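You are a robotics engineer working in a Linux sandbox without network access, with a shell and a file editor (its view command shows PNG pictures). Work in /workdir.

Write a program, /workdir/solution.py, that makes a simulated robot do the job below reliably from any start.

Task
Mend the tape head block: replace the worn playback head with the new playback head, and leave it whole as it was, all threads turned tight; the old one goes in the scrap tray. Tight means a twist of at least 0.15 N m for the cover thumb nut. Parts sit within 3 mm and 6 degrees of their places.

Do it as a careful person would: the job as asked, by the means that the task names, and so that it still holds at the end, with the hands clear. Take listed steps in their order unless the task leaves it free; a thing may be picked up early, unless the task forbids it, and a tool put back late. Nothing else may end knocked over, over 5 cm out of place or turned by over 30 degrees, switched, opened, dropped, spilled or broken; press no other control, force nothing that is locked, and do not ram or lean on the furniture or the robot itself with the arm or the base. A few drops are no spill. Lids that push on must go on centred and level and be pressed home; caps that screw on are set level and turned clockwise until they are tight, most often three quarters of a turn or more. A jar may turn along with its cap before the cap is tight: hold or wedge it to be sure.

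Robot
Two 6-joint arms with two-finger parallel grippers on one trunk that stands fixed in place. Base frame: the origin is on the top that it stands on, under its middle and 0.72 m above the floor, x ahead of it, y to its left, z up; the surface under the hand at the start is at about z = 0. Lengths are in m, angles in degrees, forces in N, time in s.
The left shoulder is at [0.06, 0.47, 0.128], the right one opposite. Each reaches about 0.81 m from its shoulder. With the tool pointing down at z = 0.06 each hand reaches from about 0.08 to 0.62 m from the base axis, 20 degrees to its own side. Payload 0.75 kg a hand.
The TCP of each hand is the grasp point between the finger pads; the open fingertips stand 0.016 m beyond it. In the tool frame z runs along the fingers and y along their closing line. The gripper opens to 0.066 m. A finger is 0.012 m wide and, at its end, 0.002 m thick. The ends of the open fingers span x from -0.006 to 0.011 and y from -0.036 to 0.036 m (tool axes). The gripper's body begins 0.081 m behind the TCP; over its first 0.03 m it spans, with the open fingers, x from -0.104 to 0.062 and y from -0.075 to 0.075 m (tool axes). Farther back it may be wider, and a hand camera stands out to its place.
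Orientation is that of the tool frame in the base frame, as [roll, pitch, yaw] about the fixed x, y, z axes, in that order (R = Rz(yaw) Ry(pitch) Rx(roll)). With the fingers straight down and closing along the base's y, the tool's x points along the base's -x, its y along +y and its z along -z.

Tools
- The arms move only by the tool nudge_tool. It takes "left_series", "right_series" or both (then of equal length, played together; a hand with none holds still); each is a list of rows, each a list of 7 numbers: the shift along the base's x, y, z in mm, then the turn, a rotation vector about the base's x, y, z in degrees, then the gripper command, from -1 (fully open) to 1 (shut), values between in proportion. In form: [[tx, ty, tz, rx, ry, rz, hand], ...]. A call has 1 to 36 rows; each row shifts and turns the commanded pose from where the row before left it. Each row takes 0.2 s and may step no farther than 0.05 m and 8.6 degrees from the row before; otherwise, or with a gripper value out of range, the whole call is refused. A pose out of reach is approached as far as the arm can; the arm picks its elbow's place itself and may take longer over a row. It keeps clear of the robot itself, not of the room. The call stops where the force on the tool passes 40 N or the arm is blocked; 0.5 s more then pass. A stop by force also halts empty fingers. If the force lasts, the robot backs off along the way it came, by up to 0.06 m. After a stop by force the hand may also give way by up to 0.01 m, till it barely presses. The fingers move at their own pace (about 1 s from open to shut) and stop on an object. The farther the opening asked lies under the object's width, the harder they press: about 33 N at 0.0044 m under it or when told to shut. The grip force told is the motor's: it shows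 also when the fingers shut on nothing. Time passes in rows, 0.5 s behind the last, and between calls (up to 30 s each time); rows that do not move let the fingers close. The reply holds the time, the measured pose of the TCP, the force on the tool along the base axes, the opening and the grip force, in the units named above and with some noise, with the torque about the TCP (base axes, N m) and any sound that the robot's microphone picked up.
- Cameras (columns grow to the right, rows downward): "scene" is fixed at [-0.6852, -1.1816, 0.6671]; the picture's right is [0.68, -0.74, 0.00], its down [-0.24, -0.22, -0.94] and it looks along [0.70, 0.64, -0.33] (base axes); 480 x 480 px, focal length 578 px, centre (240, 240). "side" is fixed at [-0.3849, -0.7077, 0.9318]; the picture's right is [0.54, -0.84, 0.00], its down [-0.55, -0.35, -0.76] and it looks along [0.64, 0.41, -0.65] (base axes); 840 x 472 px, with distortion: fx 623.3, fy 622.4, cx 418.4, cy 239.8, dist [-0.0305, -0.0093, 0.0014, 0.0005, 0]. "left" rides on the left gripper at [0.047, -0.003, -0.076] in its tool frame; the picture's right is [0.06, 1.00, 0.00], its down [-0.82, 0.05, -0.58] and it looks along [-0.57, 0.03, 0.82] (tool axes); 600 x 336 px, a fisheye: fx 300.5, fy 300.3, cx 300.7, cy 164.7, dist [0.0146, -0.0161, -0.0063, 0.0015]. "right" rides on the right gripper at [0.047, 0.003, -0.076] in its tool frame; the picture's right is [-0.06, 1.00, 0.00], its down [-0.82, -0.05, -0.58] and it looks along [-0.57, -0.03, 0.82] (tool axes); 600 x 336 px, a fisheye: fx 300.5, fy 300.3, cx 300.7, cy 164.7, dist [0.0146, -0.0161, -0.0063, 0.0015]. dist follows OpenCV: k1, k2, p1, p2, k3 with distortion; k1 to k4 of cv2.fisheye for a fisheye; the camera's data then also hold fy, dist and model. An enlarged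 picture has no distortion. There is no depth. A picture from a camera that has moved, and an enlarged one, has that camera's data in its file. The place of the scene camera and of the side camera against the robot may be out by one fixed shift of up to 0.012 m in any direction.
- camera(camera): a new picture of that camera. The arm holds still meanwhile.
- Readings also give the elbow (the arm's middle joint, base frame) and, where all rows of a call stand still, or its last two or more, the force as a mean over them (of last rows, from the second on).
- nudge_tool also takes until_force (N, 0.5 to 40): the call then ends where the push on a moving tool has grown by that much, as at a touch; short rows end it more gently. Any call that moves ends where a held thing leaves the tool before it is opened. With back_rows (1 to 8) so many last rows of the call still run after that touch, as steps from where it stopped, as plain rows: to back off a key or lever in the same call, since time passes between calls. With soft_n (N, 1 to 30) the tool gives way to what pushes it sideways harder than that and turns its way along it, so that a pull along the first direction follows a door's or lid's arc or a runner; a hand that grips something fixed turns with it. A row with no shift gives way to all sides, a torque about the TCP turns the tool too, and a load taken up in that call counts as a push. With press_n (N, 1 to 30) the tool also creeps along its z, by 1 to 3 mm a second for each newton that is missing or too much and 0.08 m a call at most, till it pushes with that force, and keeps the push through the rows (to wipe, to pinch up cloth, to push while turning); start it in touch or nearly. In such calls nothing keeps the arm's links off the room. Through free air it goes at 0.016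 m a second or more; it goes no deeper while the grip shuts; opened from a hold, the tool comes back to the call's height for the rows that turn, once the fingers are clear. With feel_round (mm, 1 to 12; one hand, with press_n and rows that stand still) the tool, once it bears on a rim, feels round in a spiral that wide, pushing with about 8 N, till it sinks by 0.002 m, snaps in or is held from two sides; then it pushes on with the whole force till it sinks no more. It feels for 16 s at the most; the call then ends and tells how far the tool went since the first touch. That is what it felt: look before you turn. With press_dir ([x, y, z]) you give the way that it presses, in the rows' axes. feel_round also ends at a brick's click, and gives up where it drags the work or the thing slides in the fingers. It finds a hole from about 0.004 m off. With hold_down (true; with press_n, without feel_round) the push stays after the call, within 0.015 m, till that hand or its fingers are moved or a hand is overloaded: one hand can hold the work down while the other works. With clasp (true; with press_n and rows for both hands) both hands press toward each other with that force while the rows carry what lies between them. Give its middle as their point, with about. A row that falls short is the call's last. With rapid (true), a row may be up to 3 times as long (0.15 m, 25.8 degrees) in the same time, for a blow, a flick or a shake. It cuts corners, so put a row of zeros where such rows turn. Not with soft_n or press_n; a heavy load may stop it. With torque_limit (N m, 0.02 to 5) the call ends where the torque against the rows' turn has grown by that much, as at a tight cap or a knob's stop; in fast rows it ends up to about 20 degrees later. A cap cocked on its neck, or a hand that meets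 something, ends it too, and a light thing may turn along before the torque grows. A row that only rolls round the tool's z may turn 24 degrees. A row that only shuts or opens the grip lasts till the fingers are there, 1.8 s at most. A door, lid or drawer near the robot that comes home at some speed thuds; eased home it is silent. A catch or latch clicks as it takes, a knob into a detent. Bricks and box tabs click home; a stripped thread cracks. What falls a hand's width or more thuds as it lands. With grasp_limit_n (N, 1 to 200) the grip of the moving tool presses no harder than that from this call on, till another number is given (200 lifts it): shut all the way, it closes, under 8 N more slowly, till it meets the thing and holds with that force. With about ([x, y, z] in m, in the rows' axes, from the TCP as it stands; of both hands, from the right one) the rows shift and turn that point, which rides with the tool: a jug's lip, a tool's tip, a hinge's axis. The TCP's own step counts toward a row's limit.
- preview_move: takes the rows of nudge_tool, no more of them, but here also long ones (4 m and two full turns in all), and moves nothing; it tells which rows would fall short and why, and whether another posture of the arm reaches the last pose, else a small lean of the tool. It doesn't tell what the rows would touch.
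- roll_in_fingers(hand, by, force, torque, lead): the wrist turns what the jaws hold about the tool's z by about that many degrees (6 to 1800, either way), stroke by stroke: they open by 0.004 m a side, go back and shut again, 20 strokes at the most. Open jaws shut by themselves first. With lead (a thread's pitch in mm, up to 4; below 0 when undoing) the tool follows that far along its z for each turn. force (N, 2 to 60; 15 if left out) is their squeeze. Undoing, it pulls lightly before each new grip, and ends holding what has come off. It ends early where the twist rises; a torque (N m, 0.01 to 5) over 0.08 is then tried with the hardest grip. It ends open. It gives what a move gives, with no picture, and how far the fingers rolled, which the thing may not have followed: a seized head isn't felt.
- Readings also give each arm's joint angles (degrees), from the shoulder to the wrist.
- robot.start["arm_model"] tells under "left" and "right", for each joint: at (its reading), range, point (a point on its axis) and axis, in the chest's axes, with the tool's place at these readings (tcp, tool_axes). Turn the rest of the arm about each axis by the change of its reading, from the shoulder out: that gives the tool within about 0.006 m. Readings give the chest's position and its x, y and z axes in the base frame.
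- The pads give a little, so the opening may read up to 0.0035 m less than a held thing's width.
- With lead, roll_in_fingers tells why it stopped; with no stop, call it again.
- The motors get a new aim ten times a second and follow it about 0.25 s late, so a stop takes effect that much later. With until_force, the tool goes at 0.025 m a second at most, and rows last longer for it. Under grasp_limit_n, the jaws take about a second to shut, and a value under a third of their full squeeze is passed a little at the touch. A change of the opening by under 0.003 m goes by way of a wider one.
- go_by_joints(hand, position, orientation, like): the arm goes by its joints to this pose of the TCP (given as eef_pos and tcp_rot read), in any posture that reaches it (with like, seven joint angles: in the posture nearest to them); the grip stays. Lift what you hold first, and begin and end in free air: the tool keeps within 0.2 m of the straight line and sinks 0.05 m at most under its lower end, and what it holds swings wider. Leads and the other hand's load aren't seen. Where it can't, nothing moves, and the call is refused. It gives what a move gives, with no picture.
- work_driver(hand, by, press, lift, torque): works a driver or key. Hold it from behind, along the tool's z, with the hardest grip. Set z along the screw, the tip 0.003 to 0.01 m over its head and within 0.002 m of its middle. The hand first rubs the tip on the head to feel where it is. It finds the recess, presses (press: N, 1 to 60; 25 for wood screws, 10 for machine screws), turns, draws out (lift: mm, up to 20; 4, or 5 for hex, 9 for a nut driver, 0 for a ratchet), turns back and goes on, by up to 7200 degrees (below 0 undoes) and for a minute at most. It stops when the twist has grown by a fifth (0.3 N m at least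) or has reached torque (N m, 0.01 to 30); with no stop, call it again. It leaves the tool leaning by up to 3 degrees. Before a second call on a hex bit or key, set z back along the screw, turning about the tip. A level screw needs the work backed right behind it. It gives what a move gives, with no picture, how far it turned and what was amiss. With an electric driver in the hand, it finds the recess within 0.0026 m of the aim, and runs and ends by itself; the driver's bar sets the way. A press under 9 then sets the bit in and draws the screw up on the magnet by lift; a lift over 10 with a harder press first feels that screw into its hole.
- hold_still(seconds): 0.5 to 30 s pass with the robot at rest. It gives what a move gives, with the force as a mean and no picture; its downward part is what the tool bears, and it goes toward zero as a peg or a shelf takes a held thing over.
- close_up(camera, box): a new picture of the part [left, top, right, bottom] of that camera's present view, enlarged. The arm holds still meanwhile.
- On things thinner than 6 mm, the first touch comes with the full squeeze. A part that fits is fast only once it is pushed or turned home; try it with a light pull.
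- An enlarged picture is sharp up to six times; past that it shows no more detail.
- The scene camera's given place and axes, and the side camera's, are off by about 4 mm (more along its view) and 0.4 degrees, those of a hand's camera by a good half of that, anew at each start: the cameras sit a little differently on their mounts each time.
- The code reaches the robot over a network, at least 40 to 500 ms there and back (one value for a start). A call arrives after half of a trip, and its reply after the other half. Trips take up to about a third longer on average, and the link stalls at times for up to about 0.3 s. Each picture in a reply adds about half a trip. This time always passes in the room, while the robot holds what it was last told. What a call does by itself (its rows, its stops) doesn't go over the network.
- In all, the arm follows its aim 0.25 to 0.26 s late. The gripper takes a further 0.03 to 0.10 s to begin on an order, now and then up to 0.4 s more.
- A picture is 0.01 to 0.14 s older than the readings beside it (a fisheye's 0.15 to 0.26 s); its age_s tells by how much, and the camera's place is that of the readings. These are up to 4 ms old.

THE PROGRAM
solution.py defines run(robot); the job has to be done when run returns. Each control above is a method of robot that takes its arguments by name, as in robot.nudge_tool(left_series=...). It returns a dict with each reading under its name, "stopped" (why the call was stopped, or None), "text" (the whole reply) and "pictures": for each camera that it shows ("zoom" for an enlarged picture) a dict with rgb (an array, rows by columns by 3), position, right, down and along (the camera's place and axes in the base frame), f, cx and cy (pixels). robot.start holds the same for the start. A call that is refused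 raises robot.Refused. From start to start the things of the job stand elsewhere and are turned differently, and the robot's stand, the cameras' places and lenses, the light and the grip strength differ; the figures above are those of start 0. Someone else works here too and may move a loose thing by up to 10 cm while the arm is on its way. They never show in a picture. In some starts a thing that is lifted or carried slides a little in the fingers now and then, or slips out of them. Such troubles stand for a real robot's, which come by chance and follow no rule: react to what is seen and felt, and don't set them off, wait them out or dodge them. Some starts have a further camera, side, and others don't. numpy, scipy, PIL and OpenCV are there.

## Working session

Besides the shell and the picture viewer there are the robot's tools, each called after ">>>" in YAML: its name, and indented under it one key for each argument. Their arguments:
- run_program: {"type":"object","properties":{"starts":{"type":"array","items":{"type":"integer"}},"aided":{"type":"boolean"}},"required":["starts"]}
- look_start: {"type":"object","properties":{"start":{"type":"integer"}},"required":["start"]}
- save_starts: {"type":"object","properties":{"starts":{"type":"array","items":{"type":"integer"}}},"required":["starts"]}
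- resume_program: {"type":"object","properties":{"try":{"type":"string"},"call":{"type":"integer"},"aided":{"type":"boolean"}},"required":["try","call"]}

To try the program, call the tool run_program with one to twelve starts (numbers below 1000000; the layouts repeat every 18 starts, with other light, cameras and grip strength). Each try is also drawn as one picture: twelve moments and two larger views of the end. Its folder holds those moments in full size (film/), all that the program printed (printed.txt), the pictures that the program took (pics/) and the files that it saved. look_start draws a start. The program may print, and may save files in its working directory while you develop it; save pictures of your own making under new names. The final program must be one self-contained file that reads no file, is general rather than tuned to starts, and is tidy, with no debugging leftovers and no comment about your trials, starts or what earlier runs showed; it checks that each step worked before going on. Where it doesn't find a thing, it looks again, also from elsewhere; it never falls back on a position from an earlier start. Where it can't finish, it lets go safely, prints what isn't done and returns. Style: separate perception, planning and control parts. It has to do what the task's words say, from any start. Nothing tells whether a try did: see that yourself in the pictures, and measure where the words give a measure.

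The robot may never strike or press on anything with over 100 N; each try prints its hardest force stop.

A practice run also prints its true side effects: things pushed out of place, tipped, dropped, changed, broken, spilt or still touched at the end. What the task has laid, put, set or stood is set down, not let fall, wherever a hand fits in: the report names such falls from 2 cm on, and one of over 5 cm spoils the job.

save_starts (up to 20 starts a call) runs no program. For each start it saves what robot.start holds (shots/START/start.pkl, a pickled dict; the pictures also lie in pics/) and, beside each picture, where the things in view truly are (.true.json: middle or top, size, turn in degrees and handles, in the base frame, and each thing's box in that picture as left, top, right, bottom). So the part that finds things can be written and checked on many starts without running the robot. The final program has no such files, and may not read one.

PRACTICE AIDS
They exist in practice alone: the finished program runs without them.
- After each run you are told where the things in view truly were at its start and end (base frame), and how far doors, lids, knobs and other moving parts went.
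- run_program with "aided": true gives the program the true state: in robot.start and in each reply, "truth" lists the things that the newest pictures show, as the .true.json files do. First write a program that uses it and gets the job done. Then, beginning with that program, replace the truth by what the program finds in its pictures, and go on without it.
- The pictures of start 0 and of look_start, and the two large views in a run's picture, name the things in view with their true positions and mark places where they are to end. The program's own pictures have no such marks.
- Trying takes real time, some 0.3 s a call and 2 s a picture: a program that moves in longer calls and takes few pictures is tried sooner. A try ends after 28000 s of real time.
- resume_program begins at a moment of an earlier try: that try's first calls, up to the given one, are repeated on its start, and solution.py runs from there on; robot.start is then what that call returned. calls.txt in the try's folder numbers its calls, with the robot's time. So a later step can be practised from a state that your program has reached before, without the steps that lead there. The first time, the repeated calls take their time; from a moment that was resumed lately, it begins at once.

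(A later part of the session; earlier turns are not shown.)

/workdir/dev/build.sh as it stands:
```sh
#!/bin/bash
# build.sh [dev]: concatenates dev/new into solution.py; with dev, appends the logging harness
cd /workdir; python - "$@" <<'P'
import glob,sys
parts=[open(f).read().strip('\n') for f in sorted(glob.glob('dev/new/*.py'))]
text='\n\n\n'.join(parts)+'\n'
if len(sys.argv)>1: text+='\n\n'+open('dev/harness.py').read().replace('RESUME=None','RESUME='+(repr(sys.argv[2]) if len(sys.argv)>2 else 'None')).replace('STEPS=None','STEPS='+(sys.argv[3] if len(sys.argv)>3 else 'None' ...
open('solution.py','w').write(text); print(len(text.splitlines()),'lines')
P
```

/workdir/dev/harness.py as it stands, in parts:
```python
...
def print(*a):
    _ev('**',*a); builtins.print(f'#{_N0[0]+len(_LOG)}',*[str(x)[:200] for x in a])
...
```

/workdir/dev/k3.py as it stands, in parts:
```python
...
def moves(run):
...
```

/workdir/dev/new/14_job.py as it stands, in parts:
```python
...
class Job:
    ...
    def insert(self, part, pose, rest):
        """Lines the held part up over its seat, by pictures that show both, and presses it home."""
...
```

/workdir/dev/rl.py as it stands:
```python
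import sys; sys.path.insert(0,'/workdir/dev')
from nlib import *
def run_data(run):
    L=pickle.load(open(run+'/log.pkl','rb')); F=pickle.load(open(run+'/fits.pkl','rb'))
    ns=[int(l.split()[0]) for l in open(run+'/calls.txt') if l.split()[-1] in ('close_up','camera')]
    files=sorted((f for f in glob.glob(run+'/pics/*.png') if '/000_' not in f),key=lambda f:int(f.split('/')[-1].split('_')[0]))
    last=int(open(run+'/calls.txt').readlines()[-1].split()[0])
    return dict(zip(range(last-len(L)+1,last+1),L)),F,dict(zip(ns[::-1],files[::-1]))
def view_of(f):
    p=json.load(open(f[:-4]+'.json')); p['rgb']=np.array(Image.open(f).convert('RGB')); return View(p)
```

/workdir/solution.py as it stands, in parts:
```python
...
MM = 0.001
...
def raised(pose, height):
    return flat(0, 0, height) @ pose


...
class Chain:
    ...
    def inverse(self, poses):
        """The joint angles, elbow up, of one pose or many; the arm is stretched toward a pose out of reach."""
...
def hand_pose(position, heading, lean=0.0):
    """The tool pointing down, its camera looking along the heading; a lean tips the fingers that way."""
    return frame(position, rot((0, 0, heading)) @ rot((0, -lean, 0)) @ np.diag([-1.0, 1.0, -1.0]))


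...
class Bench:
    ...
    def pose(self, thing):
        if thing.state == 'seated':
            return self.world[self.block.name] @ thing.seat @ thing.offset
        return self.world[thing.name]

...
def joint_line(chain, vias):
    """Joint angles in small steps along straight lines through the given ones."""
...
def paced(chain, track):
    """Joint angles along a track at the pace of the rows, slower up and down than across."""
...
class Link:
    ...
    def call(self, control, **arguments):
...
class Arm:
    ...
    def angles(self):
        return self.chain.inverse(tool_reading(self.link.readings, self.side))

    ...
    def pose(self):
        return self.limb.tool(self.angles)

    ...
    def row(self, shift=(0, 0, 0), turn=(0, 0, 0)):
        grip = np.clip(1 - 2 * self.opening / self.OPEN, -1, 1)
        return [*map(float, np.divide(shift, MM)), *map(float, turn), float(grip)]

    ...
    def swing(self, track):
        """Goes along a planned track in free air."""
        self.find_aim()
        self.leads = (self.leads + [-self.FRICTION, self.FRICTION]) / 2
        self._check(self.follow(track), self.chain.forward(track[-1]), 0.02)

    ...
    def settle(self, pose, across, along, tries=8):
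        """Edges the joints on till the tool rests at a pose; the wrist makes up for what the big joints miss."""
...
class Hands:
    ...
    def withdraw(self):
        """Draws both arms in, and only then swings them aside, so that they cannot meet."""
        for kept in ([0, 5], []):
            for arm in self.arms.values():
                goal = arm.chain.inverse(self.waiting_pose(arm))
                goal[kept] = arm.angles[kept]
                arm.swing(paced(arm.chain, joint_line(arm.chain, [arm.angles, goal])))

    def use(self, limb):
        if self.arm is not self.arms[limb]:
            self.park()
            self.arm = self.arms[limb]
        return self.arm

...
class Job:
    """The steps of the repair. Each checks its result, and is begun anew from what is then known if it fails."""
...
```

View /tmp/a.png

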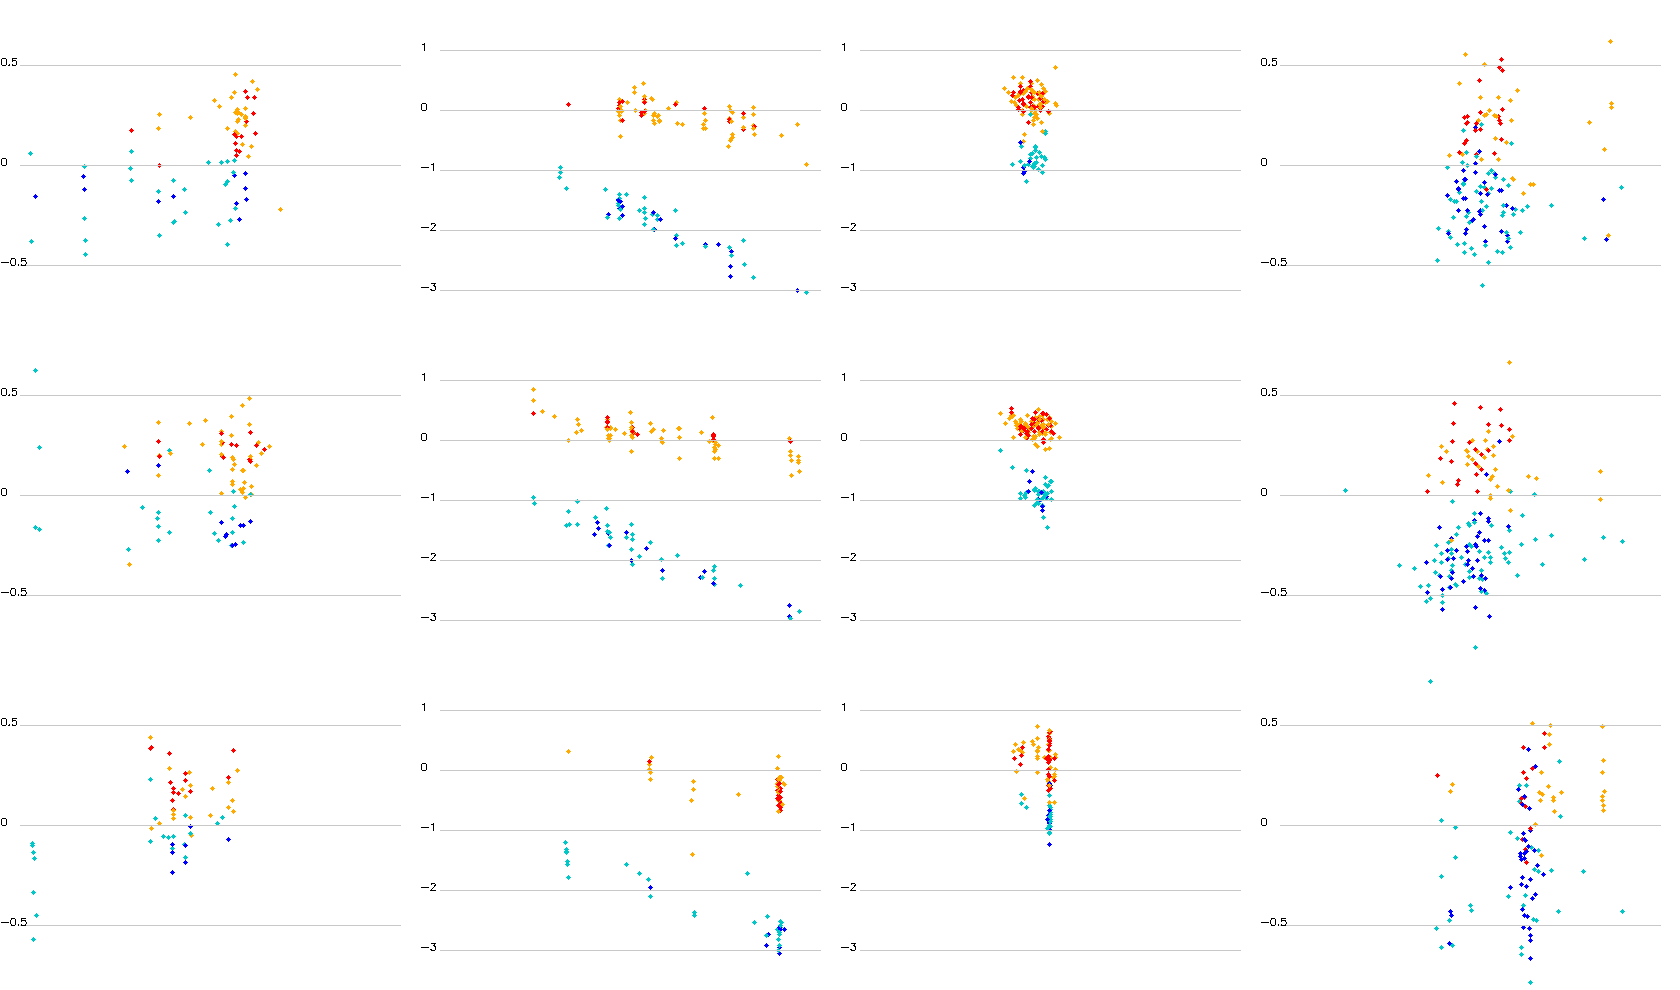

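```bash
cd /workdir && python - <<'P'
import sys; sys.path.insert(0,'/workdir/dev')
from k3 import *
for run,a,b in (('020_start17',287,311),('020_start3',277,287)):
  for m in moves('runs/'+run):
    if m['side']=='right' and a<=m['i']<=b:
        J=[0,1,2,4]
        print(m['i'],len(m['C'])-1,'prev',(m['C'][0]-m['q0'])[J],'drive',(m['C'][-2]-m['q0'])[J],'rest',(m['C'][-1]-m['q0'])[J],'moved',(m['q']-m['q0'])[J],'e',(m['C'][-2]-m['q'])[J])
L,F,file=run_data('runs/020_start17'); print(L[292][2]['text'])
P
```

```text
287 10 prev [ 0.14 -1.06  0.06 -0.35] drive [ -1.61  34.79 -64.95  29.06] rest [ -1.46  33.75 -64.52  28.71] moved [ -1.45  34.76 -64.29  29.06] e [-0.16  0.03 -0.67  0.  ]
289 5 prev [-0.01 -1.02 -0.23 -0.35] drive [-0.17  0.42  1.77 -2.58] rest [-0.02 -0.63  1.33 -2.22] moved [-0.22  0.77  1.26 -1.79] e [ 0.05 -0.35  0.5  -0.79]
291 3 prev [ 0.2  -1.4   0.07 -0.43] drive [ 0.35 -0.27  0.33 -0.71] rest [ 0.2  -1.32 -0.1  -0.35] moved [ 0.09  0.16 -0.07 -0.19] e [ 0.26 -0.43  0.4  -0.52]
292 3 prev [ 0.11 -1.48 -0.03 -0.16] drive [ 0.08 -1.46  0.67 -0.13] rest [ 0.08 -1.46  0.08 -0.13] moved [-0.    0.01 -0.01  0.52] e [ 0.08 -1.47  0.68 -0.65]
293 3 prev [ 0.08 -1.47  0.09 -0.65] drive [ 0.08 -1.46  0.97 -1.04] rest [ 0.08 -1.46  0.25 -0.67] moved [-0.   -0.01  0.48 -0.47] e [ 0.08 -1.45  0.5  -0.58]
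294 3 prev [ 0.08 -1.45 -0.23 -0.2 ] drive [ 0.08 -1.46 -0.16 -0.75] rest [ 0.08 -1.46 -0.16 -0.35] moved [ 0.04  0.03 -0.47  0.01] e [ 0.04 -1.49  0.3  -0.76]
295 3 prev [ 0.04 -1.49  0.3  -0.35] drive [ 0.08 -1.46  0.81 -0.24] rest [ 0.08 -1.46  0.12 -0.24] moved [ 0.02  0.03 -0.02  0.49] e [ 0.06 -1.49  0.82 -0.73]
296 3 prev [ 0.06 -1.49  0.14 -0.73] drive [ 0.08 -1.46  1.01 -1.15] rest [ 0.08 -1.46  0.2  -0.67] moved [-0.03 -0.1   0.38 -0.48] e [ 0.11 -1.36  0.63 -0.67]
304 3 prev [ 0.07 -1.49  0.   -0.3 ] drive [-0.28  0.31  1.04 -0.82] rest [-0.12 -0.73  0.46 -0.49] moved [-0.17  0.9   0.63 -0.48] e [-0.1  -0.59  0.4  -0.35]
306 4 prev [ 0.06 -1.63 -0.17 -0.02] drive [ 0.07 -0.39  2.34 -2.44] rest [ 0.07 -1.43  1.76 -2.11] moved [ 0.1   0.08  2.22 -1.88] e [-0.02 -0.47  0.12 -0.55]
308 3 prev [-0.02 -1.51 -0.45 -0.23] drive [-0.2  -1.45 -0.27 -0.75] rest [-0.04 -1.45 -0.27 -0.42] moved [ 0.01 -0.05 -0.01 -0.64] e [-0.21 -1.4  -0.26 -0.11]
309 3 prev [-0.05 -1.4  -0.26  0.22] drive [-0.3  -1.45 -0.27  0.57] rest [-0.11 -1.45 -0.27  0.37] moved [-0.12 -0.04  0.24  0.58] e [-0.19 -1.41 -0.52 -0.02]
310 3 prev [ 0.01 -1.41 -0.52 -0.21] drive [ 0.01 -1.45 -1.23 -0.25] rest [ 0.01 -1.45 -0.65 -0.15] moved [ 0.01 -0.03 -0.03 -0.63] e [-0.   -1.42 -1.2   0.38]
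311 3 prev [-0.   -1.42 -0.63  0.48] drive [ 0.01 -1.45 -1.42  0.51] rest [ 0.01 -1.45 -0.7   0.61] moved [ 0.01  0.04 -0.18  0.43] e [ 0.   -1.49 -1.24  0.08]
277 17 prev [-0.08 -0.63 -0.05 -0.31] drive [ 56.5   20.71 -28.9    7.87] rest [ 56.35  19.66 -29.36   8.07] moved [ 56.37  20.63 -28.98   7.92] e [ 0.13  0.07  0.08 -0.05]
279 4 prev [-0.02 -0.98 -0.38  0.15] drive [ 0.21  1.12  1.17 -2.27] rest [ 0.06  0.07  0.72 -2.06] moved [ 0.05  1.3   0.8  -1.95] e [ 0.16 -0.17  0.37 -0.32]
281 3 prev [ 0.01 -1.22 -0.09 -0.12] drive [-0.   -2.28  0.36 -0.34] rest [-0.   -1.23 -0.09 -0.14] moved [-0.   -0.03  0.03  0.  ] e [ 0.   -2.25  0.34 -0.35]
282 3 prev [ 0.   -1.2  -0.12 -0.15] drive [-0.   -2.39  0.51 -0.46] rest [-0.   -1.27 -0.03 -0.2 ] moved [ 0.02 -0.01  0.06 -0.05] e [-0.02 -2.38  0.45 -0.41]
283 3 prev [-0.02 -1.26 -0.1  -0.15] drive [-0.   -2.52  0.58 -0.48] rest [-0.   -1.33 -0.03 -0.18] moved [-0.01 -0.24  0.43 -0.41] e [ 0.01 -2.28  0.15 -0.07]
284 3 prev [ 0.01 -1.09 -0.46  0.23] drive [-0.   -1.13 -1.01  0.47] rest [-0.   -1.13 -0.51  0.3 ] moved [ 0.02  0.   -0.64  0.57] e [-0.02 -1.13 -0.37 -0.1 ]
285 3 prev [-0.02 -1.13  0.13 -0.26] drive [-0.   -1.13  0.63 -0.49] rest [-0.   -1.13  0.3  -0.45] moved [ 0.    0.    0.34 -0.19] e [-0.   -1.13  0.29 -0.3 ]
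286 3 prev [-0.   -1.13 -0.04 -0.25] drive [-0.   -1.13 -0.09 -0.15] rest [-0.   -1.13 -0.09 -0.15] moved [ 0.04 -0.05  0.07 -0.25] e [-0.04 -1.08 -0.17  0.1 ]
287 3 prev [-0.04 -1.08 -0.17  0.1 ] drive [-0.   -1.13 -0.09  0.1 ] rest [-0.   -1.13 -0.09 -0.02] moved [-0.04  0.    0.02  0.05] e [ 0.03 -1.13 -0.11  0.05]
time: 651.5
left_eef_pos: [0.2524, 0.4463, 0.332]
left_tcp_rot: [-175.9, -1.1, -178.7]
left_contact_force: [0.2, -2.0, 0.2]
left_wrist_torque: [0.02, 0.02, 0.01]
left_finger_gap: 0.0359
left_grasp_force: 0.1
left_joint angles: [2.8, -27.0, 0.0, 95.7, 4.5, 112.1, 5.7]
left_elbow: [-0.0224, 0.4737, 0.4206]
right_eef_pos: [0.3454, -0.0188, 0.1021]
right_tcp_rot: [177.1, 0.1, -117.9]
right_contact_force: [-5.5, -8.2, -2.9]
right_wrist_torque: [0.07, -0.1, -0.01]
right_finger_gap: 0.03
right_grasp_force: 33.1
right_joint angles: [56.6, 39.0, 0.0, 55.2, 2.9, 86.0, -5.7]
right_elbow: [0.189, -0.2717, 0.3234]
right joints allow a turn about the tool's z of: [180.0, -170.0]
chest position: [0.0001, -0.0, 0.1279]
chest axes: [[1.0, 0.0, 0.0], [0.0, 1.0, 0.0], [0.0, 0.0, 1.0]]
```

```bash
cd /workdir && dev/build.sh && cat >> solution.py <<'P'


def run(robot):
    np.set_printoptions(precision=2, suppress=True, linewidth=200)
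    job = Job(robot); job.hands.withdraw(); f = open('events.txt', 'w')
    arm = job.hands.use(job.planner.limbs[1]); ch = arm.chain
    def sample(tag, n=8):
        Q = [arm.angles]; F = [job.link.readings['right_contact_force']]; T=[job.link.readings['time']]; P=[arm.pose[:3,3]]
        for k in range(n):
            job.link.call('nudge_tool', right_series=[arm.row()] * (1 + (k >= 6) * 9)); Q.append(arm.angles); F.append(job.link.readings['right_contact_force']); T.append(job.link.readings['time']); P.append(arm.pose[:3,3])
        Q = np.array(Q); Q -= Q.mean(0); P=np.array(P); P-=P.mean(0)
        print(tag, 'q', arm.angles.round(), 'dt %.2f' % (T[1]-T[0]), file=f)
        print('   j2', Q[:, 1], 'j3', Q[:, 2], '\n   j5', Q[:, 4], 'r', P[:,0]*1000, '\n   Fx', np.array(F)[:, 0], file=f)
    for r in (0.3, 0.42, 0.48, 0.53, 0.57):
        T = hand_pose([0.06 + r, -0.47, 0.12], 90) if False else hand_pose([0.06 + r * np.cos(0.6), -0.47 + r * np.sin(0.6), 0.13], 0)
        arm.swing(paced(ch, joint_line(ch, [arm.angles, ch.inverse(T)])))
        sample(f'r {r} swing')
        arm.settle(raised(T, -0.004), 0.3 * MM, 0.5 * MM, tries=1)
        sample(f'r {r} step')
P
```

```text
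2036 lines
```

>>> run_program:
  starts: [17,3]
  aided: true

```text
start 17: the program ran to its end; ended at 132 s after 96 calls; force stops 0; side effects: none; picture: runs/022_start17/film.png
truly, at the start (base frame, m): head block plate middle [0.304, 0.001, 0.037], turned -26.0 degrees; tape guide middle [0.214, -0.001, 0.032], turned -26.0 degrees; tape guide middle [0.357, -0.072, 0.032], turned -26.0 degrees; hum shield middle [0.347, -0.021, 0.037], turned -26.0 degrees; head cover middle [0.304, 0.001, 0.067], turned -26.0 degrees; erase head middle [0.261, 0.022, 0.035], turned -26.0 degrees; record head middle [0.304, 0.001, 0.035], turned -26.0 degrees; playback head middle [0.344, 0.34, 0.016], turned -23.0 degrees; cover thumb nut middle [0.225, 0.04, 0.069], turned -26.0 degrees; cover thumb nut middle [0.382, -0.039, 0.069], turned -26.0 degrees; spare head board middle [0.437, 0.279, 0.009], turned 45.0 degrees; scrap tray middle [0.132, 0.147, 0.011], turned 124.0 degrees
truly, at the end (base frame, m): head block plate middle [0.304, 0.001, 0.037], turned -26.0 degrees; tape guide middle [0.214, -0.001, 0.032], turned -26.0 degrees; tape guide middle [0.357, -0.072, 0.032], turned -26.0 degrees; hum shield middle [0.347, -0.021, 0.037], turned -26.0 degrees; head cover middle [0.304, 0.001, 0.067], turned -26.0 degrees; erase head middle [0.261, 0.022, 0.035], turned -26.0 degrees; record head middle [0.304, 0.001, 0.035], turned -26.0 degrees; playback head middle [0.344, 0.34, 0.016], turned -23.0 degrees; cover thumb nut middle [0.225, 0.04, 0.069], turned -26.0 degrees; cover thumb nut middle [0.382, -0.039, 0.069], turned -26.0 degrees; head block leaflet middle [0.441, 0.607, 0.133], turned 36.0 degrees; spare head board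 middle [0.437, 0.279, 0.009], turned 45.0 degrees

start 3: the program ran to its end; ended at 124 s after 96 calls; force stops 0; side effects: none; picture: runs/022_start3/film.png
truly, at the start (base frame, m): head block plate middle [0.281, -0.115, 0.037], turned -98.0 degrees; tape guide middle [0.252, -0.03, 0.032], turned -98.0 degrees; tape guide middle [0.229, -0.189, 0.032], turned -98.0 degrees; hum shield middle [0.274, -0.163, 0.037], turned -98.0 degrees; head cover middle [0.281, -0.115, 0.067], turned -98.0 degrees; erase head middle [0.288, -0.068, 0.035], turned -98.0 degrees; record head middle [0.281, -0.115, 0.035], turned -98.0 degrees; playback head middle [0.318, -0.365, 0.011], turned 42.0 degrees; cover thumb nut middle [0.294, -0.028, 0.069], turned -98.0 degrees; cover thumb nut middle [0.268, -0.203, 0.069], turned -98.0 degrees; worn playback head middle [0.274, -0.163, 0.035], turned -98.0 degrees; scrap top [0.256, 0.117, 0.004], turned -80.0 degrees; scrap tray middle [0.256, 0.117, 0.011], turned -80.0 degrees; spare head board middle [0.328, -0.297, 0.009], turned -99.0 degrees; head block leaflet middle [0.562, -0.413, 0.133], turned -93.0 degrees
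truly, at the end (base frame, m): head block plate middle [0.281, -0.115, 0.037], turned -98.0 degrees; tape guide middle [0.252, -0.03, 0.032], turned -98.0 degrees; tape guide middle [0.229, -0.189, 0.032], turned -98.0 degrees; hum shield middle [0.274, -0.163, 0.037], turned -98.0 degrees; head cover middle [0.281, -0.115, 0.067], turned -98.0 degrees; erase head middle [0.288, -0.068, 0.035], turned -98.0 degrees; record head middle [0.281, -0.115, 0.035], turned -98.0 degrees; playback head middle [0.318, -0.365, 0.011], turned 42.0 degrees; cover thumb nut middle [0.294, -0.028, 0.069], turned -98.0 degrees; cover thumb nut middle [0.268, -0.203, 0.069], turned -98.0 degrees; worn playback head middle [0.274, -0.163, 0.035], turned -98.0 degrees; scrap top [0.256, 0.117, 0.004], turned -80.0 degrees; head block leaflet middle [0.562, -0.413, 0.133], turned -93.0 degrees; spare head board middle [0.328, -0.297, 0.009], turned -99.0 degrees; scrap tray middle [0.256, 0.117, 0.011], turned -80.0 degrees
```

```bash
cd /workdir && sed 's/  */ /g' runs/022_start17/events.txt; sed 's/  */ /g' runs/022_start3/events.txt | tail -24
```

```text
r 0.3 swing q [ 34. -8. 118. 0. 70. 34.] dt 0.90
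 j2 [ 0.06 0.04 0.02 0.01 -0. -0.01 -0.03 -0.03 -0.06] j3 [-0.09 -0.08 -0.04 -0.02 0.01 0.02 0.04 0.06 0.09] 
 j5 [ 0.04 0.03 0.01 0.01 -0.01 -0.01 -0.01 -0.03 -0.03] r [ 0.33 0.23 0.13 0.03 -0.07 -0.07 -0.17 -0.17 -0.27] 
 Fx [3.5 3.8 3.3 2.5 2.5 2.8 2.4 3. 1.6]
r 0.3 step q [ 34. -8. 118. 0. 69. 34.] dt 0.80
 j2 [ 0.03 0.05 0.04 -0.01 -0. 0. -0.03 -0.03 -0.04] j3 [ 0.06 0.02 0.01 0.04 0.01 -0.01 0.03 -0.06 -0.1 ] 
 j5 [-0.01 0.01 0.03 -0.04 -0.02 0. -0.06 0.03 0.07] r [-0.19 -0.09 -0.09 -0.09 0.01 0.01 0.01 0.21 0.21] 
 Fx [-1.2 -0.5 -1. -0.5 -1.4 -0.8 0.9 0.1 -0.4]
r 0.42 swing q [34. 14. 91. -0. 75. 34.] dt 0.80
 j2 [ 0.01 0.03 0.04 -0.03 -0.02 -0.01 0.01 -0.02 -0.01] j3 [ 0.11 0.05 -0.01 0.07 0.02 -0.02 -0.06 -0.08 -0.09] 
 j5 [-0.01 0.03 0.08 -0.07 -0.03 -0. 0.03 -0.01 -0.01] r [-0.29 -0.19 -0.09 0.01 -0.09 0.01 0.11 0.21 0.31] 
 Fx [-3.6 -2.7 -2.1 -2.2 -1.8 -1.1 -1.7 -1.6 -0.3]
r 0.42 step q [34. 14. 91. 0. 75. 34.] dt 0.90
 j2 [ 0.03 0.02 0.04 -0. 0.01 -0.03 -0.04 -0.02 -0.01] j3 [ 0.02 0.02 -0.03 0.01 -0.03 0.04 0.02 -0.01 -0.05] 
 j5 [ 0.02 0.04 0.06 0.01 0.03 -0.07 -0.05 -0.04 0. ] r [-0.1 -0.2 -0.1 -0.1 0. 0. 0. 0.2 0.3] 
 Fx [ 0. 0. -0.2 -0.4 0.1 0.6 0.8 1.1 1. ]
r 0.48 swing q [34. 25. 72. 0. 82. 34.] dt 0.80
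 j2 [-0.03 -0. 0.02 -0.01 0.02 0.01 0.03 0.01 -0.04] j3 [ 0.14 0.08 0. 0.03 -0.01 -0.03 -0.07 -0.08 -0.07] 
 j5 [-0.05 -0.02 0.03 -0.02 -0.01 0.01 0.04 -0.02 0.03] r [-0.3 -0.2 -0.1 -0. 0. 0. 0.1 0.3 0.2] 
 Fx [-4.4 -4. -4.8 -3.1 -3. -2.6 -2. -1.9 -1.3]
r 0.48 step q [34. 26. 73. -0. 81. 34.] dt 0.80
 j2 [ 0.04 0.02 0.02 0.01 0.01 -0.01 -0.01 -0.03 -0.05] j3 [-0.07 -0.03 -0.03 -0. -0. 0.03 0.01 0.04 0.07] 
 j5 [ 0.03 0.01 0.01 -0. -0. -0.01 0. -0.01 -0.02] r [ 0.23 0.13 0.13 0.03 0.03 -0.07 -0.07 -0.17 -0.27] 
 Fx [2.3 1.6 2.7 1.6 1.5 0.5 1.6 1.1 0.9]
r 0.53 swing q [34. 37. 52. 0. 90. 34.] dt 0.90
 j2 [-0.05 -0.07 0.01 0.01 0.02 0.02 0. 0.03 0.02] j3 [ 0.04 0.09 -0.06 -0.04 -0.03 -0.03 0.02 -0.01 0.03] 
 j5 [-0.05 -0.08 0.06 0.04 0.03 0.03 -0. -0. -0.03] r [-0.09 -0.09 -0.09 -0.09 0.01 0.01 0.01 0.11 0.21] 
 Fx [1.8 2.4 1.7 0.8 0.1 1. 0.7 1.6 0.6]
r 0.53 step q [34. 37. 53. 0. 89. 34.] dt 0.80
 j2 [-0.06 0.05 0.03 0.03 0.02 0.02 -0. -0.03 -0.06] j3 [ 0.14 -0.06 -0.02 -0.04 -0.03 -0.04 -0. 0. 0.05] 
 j5 [-0.2 0.03 0.01 0.03 0.02 0.04 0.02 0.04 0.02] r [ 0.3 0.2 0.1 0.1 -0. 0. -0.1 -0.2 -0.4] 
 Fx [ 1.7 0.5 1.2 -0.5 0.5 0.1 1.3 0.2 0.3]
r 0.57 swing q [ 34. 55. 18. 0. 106. 34.] dt 0.80
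 j2 [-0.23 -0.23 -0.15 -0.04 0. 0.12 0.12 0.19 0.23] j3 [ 0.49 0.45 0.3 0.08 -0.02 -0.25 -0.25 -0.38 -0.41] 
 j5 [-0.21 -0.23 -0.15 -0.04 0.02 0.13 0.13 0.18 0.18] r [-0.23 -0.13 -0.13 -0.03 -0.03 0.07 0.07 0.17 0.27] 
 Fx [-8.1 -7.2 -7.9 -6.4 -6.9 -6. -6.2 -5.3 -3.7]
r 0.57 step q [ 34. 54. 24. -0. 103. 34.] dt 0.90
 j2 [ 0.17 0.03 -0.02 -0. -0.04 0.03 0.05 -0.12 -0.1 ] j3 [-0.55 0.07 0.15 0.1 0.12 -0.02 -0.08 0.18 0.04] 
 j5 [ 0.33 -0.07 -0.1 -0.06 -0.06 0.02 0.05 -0.12 0.01] r [ 0.17 0.17 0.07 0.07 -0.03 -0.03 -0.13 -0.13 -0.13] 
 Fx [10.3 11. 11.9 10.5 10.1 10.8 9.3 8. 6.6]
r 0.48 swing q [34. 25. 73. 0. 82. 34.] dt 0.80
 j2 [-0.01 0.01 -0.03 -0.01 0.01 0.01 -0.01 0.04 -0.01] j3 [ 0.1 0.06 0.1 0.06 -0.01 -0.02 -0.05 -0.16 -0.09] 
 j5 [-0. 0.02 -0.06 -0.03 0. 0.02 0.01 0.08 -0.03] r [-0.41 -0.31 -0.21 -0.11 -0.01 -0.01 0.19 0.39 0.49] 
 Fx [-3.8 -4. -3. -3.7 -2.9 -2.9 -2.3 -1.2 -0.9]
r 0.48 step q [34. 26. 73. -0. 81. 34.] dt 0.80
 j2 [ 0.02 0.02 0.02 -0.03 -0.03 -0.01 -0.01 -0. 0.01] j3 [-0.04 -0.04 -0.04 0.04 0.04 0.02 0.02 0. -0.03] 
 j5 [ 0.07 0.07 0.07 -0.05 -0.05 -0.04 -0.04 -0.03 -0.01] r [-0. -0. -0. 0. 0. 0. 0. 0. 0.] 
 Fx [ 0.8 -0.1 0.8 -0.4 0.8 0.7 0.8 0.6 0.3]
r 0.53 swing q [34. 37. 53. -0. 90. 34.] dt 0.70
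 j2 [-0.01 -0.05 -0.02 0. 0.02 0.02 0.04 -0. -0. ] j3 [ 0.05 0.1 0.06 0. -0.03 -0.05 -0.09 -0.03 -0.03] 
 j5 [ 0.02 -0.05 -0.03 0.01 0.02 0.04 0.06 -0.04 -0.04] r [-0.2 -0.2 -0.1 0. -0. 0. 0.1 0.2 0.2] 
 Fx [-8.7 -4.4 -3.4 -4.5 -3. -4.5 -3. -2.6 -2.6]
r 0.53 step q [34. 37. 54. 0. 89. 34.] dt 0.80
 j2 [ 0.03 0.02 0.02 0.02 -0.03 -0.03 -0.06 0.01 0.02] j3 [-0.04 0.01 0.01 -0.01 0.05 0.01 0.05 -0.06 -0.02] 
 j5 [ 0.05 0.02 0.02 0.04 -0.06 -0.02 -0.08 0.01 0.02] r [-0.11 -0.11 -0.11 -0.11 -0.01 -0.01 0.09 0.29 0.09] 
 Fx [ 2.1 1.9 -4.5 -4.7 -5.1 -3.6 -3.1 4.1 3.3]
r 0.57 swing q [ 34. 55. 19. 0. 106. 34.] dt 0.70
 j2 [-0.28 -0.43 0.06 -0.09 -0.02 0.02 0.21 0.25 0.28] j3 [-0.03 1.28 -0.09 0.2 0.06 -0.04 -0.41 -0.46 -0.52] 
 j5 [-0.14 -0.44 0.09 -0.11 -0.04 0.01 0.2 0.21 0.23] r [ 0.52 -0.88 -0.08 0.02 0.02 0.02 0.12 0.12 0.12] 
 Fx [-5.4 -9.5 -8. -8.5 -8.1 -6.6 -7.2 -5.5 -5.3]
r 0.57 step q [ 34. 54. 23. 0. 103. 34.] dt 0.80
 j2 [ 0.14 -0.21 -0.12 -0.01 -0.02 0.14 0.19 -0.11 -0. ] j3 [ 0.09 0.49 0.28 0.03 0.04 -0.32 -0.45 0.06 -0.22] 
 j5 [-0.16 -0.21 -0.09 0.06 -0.02 0.17 0.25 -0.09 0.08] r [ 0.26 -0.34 -0.34 -0.24 0.06 0.16 0.16 0.16 0.16] 
 Fx [-2.9 -7.2 -6.1 -5. -5.7 -5.4 -4.7 -3.5 -2.7]
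```

```bash
cd /workdir && wc -l dev/new/*.py && cat dev/new/00_head.py dev/new/01_geom.py dev/new/06_kin.py dev/new/07_world.py
```

```text
    18 dev/new/00_head.py
    80 dev/new/01_geom.py
   119 dev/new/02_shape.py
    87 dev/new/03_models.py
    74 dev/new/04_view.py
   182 dev/new/05_fit.py
    66 dev/new/06_kin.py
   147 dev/new/07_world.py
   117 dev/new/08_things.py
    90 dev/new/09_terrain.py
   241 dev/new/10_plan.py
   190 dev/new/11_arm.py
    82 dev/new/12_hands.py
   222 dev/new/13_eyes.py
   293 dev/new/14_job.py
  2008 total
"""Mends the tape head block: takes it apart, swaps the worn playback head for the new one and rebuilds it.

The hand cameras find every part by fitting a model of its edges. The same fits calibrate the soft arms as they work.
Lengths are in metres and angles in degrees; the outlines of the models are in millimetres.
"""
from dataclasses import dataclass

import cv2
import numpy as np
from scipy import ndimage
from scipy.spatial.transform import Rotation

MM = 0.001
UP = np.array([0.0, 0.0, 1.0])


class Trouble(Exception):
    """A step did not work out."""
# ======================================================================================================================
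# Geometry
# ======================================================================================================================

def unit(vector):
    vector = np.asarray(vector, float)
    return vector / np.maximum(np.linalg.norm(vector, axis=-1, keepdims=True), 1e-12)


def wrap(degrees):
    return (degrees + 180.0) % 360.0 - 180.0


def rot(vector):
    """The rotation matrix of a rotation vector in degrees."""
    return cv2.Rodrigues(np.radians(np.asarray(vector, float)))[0]


def frame(position=(0, 0, 0), axes=None):
    pose = np.eye(4)
    pose[:3, 3] = position
    if axes is not None:
        pose[:3, :3] = axes
    return pose


def flat(x, y, z=0.0, yaw=0.0):
    """A level frame."""
    return frame((x, y, z), rot((0, 0, yaw)))


def inv(pose):
    return frame(-pose[:3, :3].T @ pose[:3, 3], pose[:3, :3].T)


def apply(pose, points):
    return np.asarray(points, float) @ pose[:3, :3].T + pose[:3, 3]


def raised(pose, height):
    return flat(0, 0, height) @ pose


def drawn_back(tool, distance):
    """The tool's pose moved back along its fingers."""
    return tool @ flat(0, 0, -distance)


def twist(step):
    """The frame displaced by a step (shift in m, turn in radians)."""
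    return frame(step[:3], rot(np.degrees(step[3:])))


def untwist(pose):
    return np.concatenate([pose[:3, 3], Rotation.from_matrix(pose[:3, :3]).as_rotvec()])


def apart(pose, other):
    """The distance and the angle between two poses."""
    step = untwist(inv(pose) @ other)
    return np.linalg.norm(step[:3]), np.degrees(np.linalg.norm(step[3:]))


def adjoint(pose):
    """Carries a small step from the pose's own frame into its parent frame."""
    matrix = np.zeros((6, 6))
    matrix[:3, :3] = matrix[3:, 3:] = pose[:3, :3]
    matrix[:3, 3:] = np.cross(pose[:3, 3], pose[:3, :3].T).T
    return matrix


def spread(shift_mm, turn_deg, axes=None):
    """The covariance of a step with these standard deviations, along the axes of a frame if one is given."""
    sigma = np.concatenate([np.broadcast_to(shift_mm, 3) * MM, np.radians(np.broadcast_to(turn_deg, 3))])
    carry = np.eye(6) if axes is None else adjoint(axes)
    return carry @ np.diag(sigma ** 2) @ carry.T


def plane_grid(xs, ys, z):
    return np.stack(np.broadcast_arrays(xs[:, None], ys[None], z), -1)
# ======================================================================================================================
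# Perception: where the arms and the things are
# ======================================================================================================================

def tool_reading(reply, side):
    return frame(reply[side + '_eef_pos'], Rotation.from_euler('xyz', reply[side + '_tcp_rot'], True).as_matrix())


class Chain:
    """The kinematics of an arm with a waist, a shoulder, an elbow and a wrist whose three axes meet."""
    AXES = np.eye(3)[[2, 1, 1, 2, 1, 2]]

    def __init__(self, model, chest):
        rest, self.limits, points, axes = (np.delete(model[key], 2, 0) for key in ('at', 'range', 'point', 'axis'))
        self.shoulder = points[1] + chest
        self.upper, self.fore, self.hand = np.linalg.norm(np.diff([*points[[1, 2, 4]], model['tcp']], axis=0), axis=1)
        upper = points[2] - points[1]
        self.crook = np.degrees(np.arctan2(upper @ np.cross(axes[1], UP), upper[2])) - rest[1]
        self.links = np.outer([0, self.upper, self.fore, 0, 0, self.hand], UP)
        self.links[1] = rot((0, self.crook, 0)) @ self.links[1]

    def joints(self, angles):
        """The tool's pose, and a point on each joint's axis and its direction."""
        point, turned, points, axes = self.shoulder, np.eye(3), [], []
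        for axis, angle, link in zip(self.AXES, angles, self.links):
            points.append(point)
            axes.append(turned @ axis)
            turned = turned @ rot(axis * angle)
            point = point + turned @ link
        return frame(point, turned), np.array(points), np.array(axes)

    def forward(self, angles):
        return self.joints(angles)[0]

    def jacobian(self, angles):
        """The tool's step, in its own frame, for a radian of each joint."""
        tool, points, axes = self.joints(angles)
        return np.hstack([np.cross(axes, tool[:3, 3] - points) @ tool[:3, :3], axes @ tool[:3, :3]]).T

    def wrist(self, poses):
        """The middle of the wrist, from the shoulder."""
        return poses[..., :3, 3] - self.hand * poses[..., :3, 2] - self.shoulder

    def span(self, bend):
        """The distance from shoulder to wrist with the elbow bent that far."""
        return np.sqrt(self.upper ** 2 + self.fore ** 2 + 2 * self.upper * self.fore * np.cos(np.radians(bend)))

    def inverse(self, poses):
        """The joint angles, elbow up, of one pose or many; the arm is stretched toward a pose out of reach."""
        x, y, z = np.moveaxis(self.wrist(poses), -1, 0)
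        waist = np.arctan2(y, x)
        cosine = (x * x + y * y + z * z - self.upper ** 2 - self.fore ** 2) / (2 * self.upper * self.fore)
        bend = np.arccos(np.clip(cosine, -1, 1))
        upper = np.arctan2(np.hypot(x, y), z) - np.arctan2(np.sin(bend), self.upper / self.fore + np.cos(bend))
        rows = [poses[..., k, :3] for k in range(3)]
        for angle, (a, b) in ((waist, (0, 1)), (upper + bend, (2, 0))):
            cos, sin = np.cos(angle)[..., None], np.sin(angle)[..., None]
            rows[a], rows[b] = cos * rows[a] + sin * rows[b], cos * rows[b] - sin * rows[a]
        wrist = (np.arctan2(rows[1][..., 2], rows[0][..., 2]), np.arccos(np.clip(rows[2][..., 2], -1, 1)),
                 np.arctan2(rows[2][..., 1], -rows[2][..., 0]))
        return np.degrees(np.stack([waist, upper, bend, *wrist], -1)) + [0, -self.crook, self.crook, 0, 0, 0]

    def leeway(self, angles):
        """How far each joint is from the end of its range, a straight elbow or wrist counting as an end."""
        lows = np.maximum(self.limits[:, 0], [-180, -180, self.crook + 3, -180, 3, -180])
        return np.minimum(angles - lows, self.limits[:, 1] - angles)
class World:
    """A Kalman filter over the errors of the arms and cameras and the poses of the things."""

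    def __init__(self):
        self.values, self.slots = {}, {}
        self.covariance = np.zeros((0, 0))

    def __getitem__(self, name):
        return self.values[name]

    def declare(self, name, value, covariance):
        """Takes in a pose or a vector, forgetting what was known of it."""
        if name not in self.slots:
            self.slots[name] = slice(len(self.covariance), len(self.covariance) + len(covariance))
            self.covariance = np.pad(self.covariance, (0, len(covariance)))
        slot = self.slots[name]
        self.values[name] = value
        self.covariance[slot, :] = self.covariance[:, slot] = 0
        self.covariance[slot, slot] = covariance

    def loosen(self, name, covariance):
        self.covariance[self.slots[name], self.slots[name]] += covariance

    def _matrix(self, slopes):
        matrix = np.zeros((6, len(self.covariance)))
        for name, slope in slopes.items():
            matrix[:, self.slots[name]] += slope
        return matrix

    def expect(self, model):
        """The pose that the model of a measurement predicts, and its covariance."""
        pose, slopes = model(self.values)
        matrix = self._matrix(slopes)
        return pose, matrix @ self.covariance @ matrix.T

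    def learn(self, model, fit):
        """Takes in a measured pose."""
        values, change = self.values, np.zeros(len(self.covariance))
        noise = fit.covariance + spread(0.1, 0.03)
        for _ in range(3):
            pose, slopes = model(values)
            matrix = self._matrix(slopes)
            gain = np.linalg.solve(matrix @ self.covariance @ matrix.T + noise, matrix @ self.covariance).T
            change = gain @ (untwist(inv(pose) @ fit.pose) + matrix @ change)
            values = {name: value @ twist(change[self.slots[name]]) if value.ndim == 2
                      else value + change[self.slots[name]] for name, value in self.values.items()}
        rest = np.eye(len(change)) - gain @ matrix
        self.values, self.covariance = values, rest @ self.covariance @ rest.T + gain @ noise @ gain.T


class Limb:
    """Where an arm and its camera truly are, given what the motors read."""

    def __init__(self, side, start, world):
        self.side, self.world = side, world
        self.chain = Chain(start['arm_model'][side], np.array(start['chest position']))
        self.joints, self.mount = side + ' joints', side + ' mount'
        self.table_colour, self.learnt_at = None, None
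        mount = inv(tool_reading(start, side)) @ View(start['pictures'][side]).pose_as_read
        world.declare(self.mount, mount, spread(2.2, 0.25))
        world.declare(self.joints, np.zeros(8), np.diag(np.radians([2, 2, 2, 2, 2, 2, 4, 4]) ** 2))

    def levers(self, angles):
        """The lever of the hand's weight about each joint."""
        tool, points, axes = self.chain.joints(angles)
        return np.sum(np.cross(tool[:3, 3] - 0.09 * tool[:3, 2] - points, -UP) * axes, 1)

    def error_slopes(self, angles):
        """How each joint's error grows with its offset and with the give of shoulder and elbow under weight."""
        return np.hstack([np.eye(6), np.diag(self.levers(angles))[:, 1:3]])

    def true_angles(self, angles, values=None):
        return angles + np.degrees(self.error_slopes(angles) @ (values or self.world.values)[self.joints])

    def readings_for(self, true):
        """What the motors read when the joints truly stand at these angles."""
        angles = true
        for _ in range(3):
            angles = angles + true - self.true_angles(angles)
        return angles

    def tool(self, angles):
        return self.chain.forward(self.true_angles(angles))

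    def moved_to(self, angles):
        """Trusts the joints' errors less, the farther the joints have gone since these were last measured."""
        if self.learnt_at is not None:
            travel = np.append(np.abs(angles - self.learnt_at), [0, 0])
            self.world.loosen(self.joints, np.diag(np.radians(0.008) ** 2 * travel))
        self.learnt_at = angles

    def sight_of(self, name, angles):
        """The model of a thing's pose in the camera's frame."""
        def model(values):
            true = self.true_angles(angles, values)
            in_tool = inv(self.chain.forward(true)) @ values[name]
            in_camera = inv(values[self.mount]) @ in_tool
            joints = -adjoint(inv(in_tool)) @ self.chain.jacobian(true) @ self.error_slopes(angles)
            return in_camera, {name: np.eye(6), self.mount: -adjoint(inv(in_camera)), self.joints: joints}
        return model

    def sight_of_held(self, name):
        """The same for a thing whose pose is kept in the tool's frame."""
        def model(values):
            in_camera = inv(values[self.mount]) @ values[name]
            return in_camera, {name: np.eye(6), self.mount: -adjoint(inv(in_camera))}
        return model

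    def sight_of_fingers(self, values):
        return inv(values[self.mount]), {self.mount: -adjoint(values[self.mount])}


class Look(View):
    """A picture from a hand's camera, with the readings of its arm."""

    def __init__(self, picture, limb, angles, gap):
        super().__init__(picture)
        self.limb, self.angles, self.gap = limb, angles, gap
        self.block_fingers(inv(limb.world[limb.mount]), gap)

    @property
    def camera(self):
        return self.limb.tool(self.angles) @ self.limb.world[self.limb.mount]

    def colour(self, name):
        return self.likeness(name, self.limb.table_colour)

    def at(self, image, points):
        """The image's values at a grid of points in the room, and which of these points the picture shows."""
        pixels = self.project(apply(inv(self.camera), points))
        return sample(image, pixels), self.shows(pixels)

    def colour_share(self, thing, pose):
        """How much of a thing's coloured faces has its colour here, with the thing at a pose in the camera's frame."""
        points, areas = thing.shape.paint_seen_from(inv(pose)[:3, 3])
        pixels = self.project(apply(pose, points))[None]
        areas = areas * self.shows(pixels)[0]
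        return sample(self.colour(thing.colour), pixels)[0] @ areas / areas.sum() if areas.any() else 0.0


def commonest_colour(looks):
    """The chroma and brightness that fill most of the working area in these pictures: those of the table."""
    area = plane_grid(np.arange(0.1, 0.4, 0.01), np.arange(-0.35, 0.35, 0.01), 0.0)
    samples = [look.at(np.dstack([look.chroma, look.light]), area) for look in looks]
    colours = np.vstack([values[shown] for values, shown in samples])
    near = np.linalg.norm((colours - np.median(colours, 0))[:, :2], axis=1) < 0.08
    return np.median(colours[near] if near.any() else colours, 0)
```

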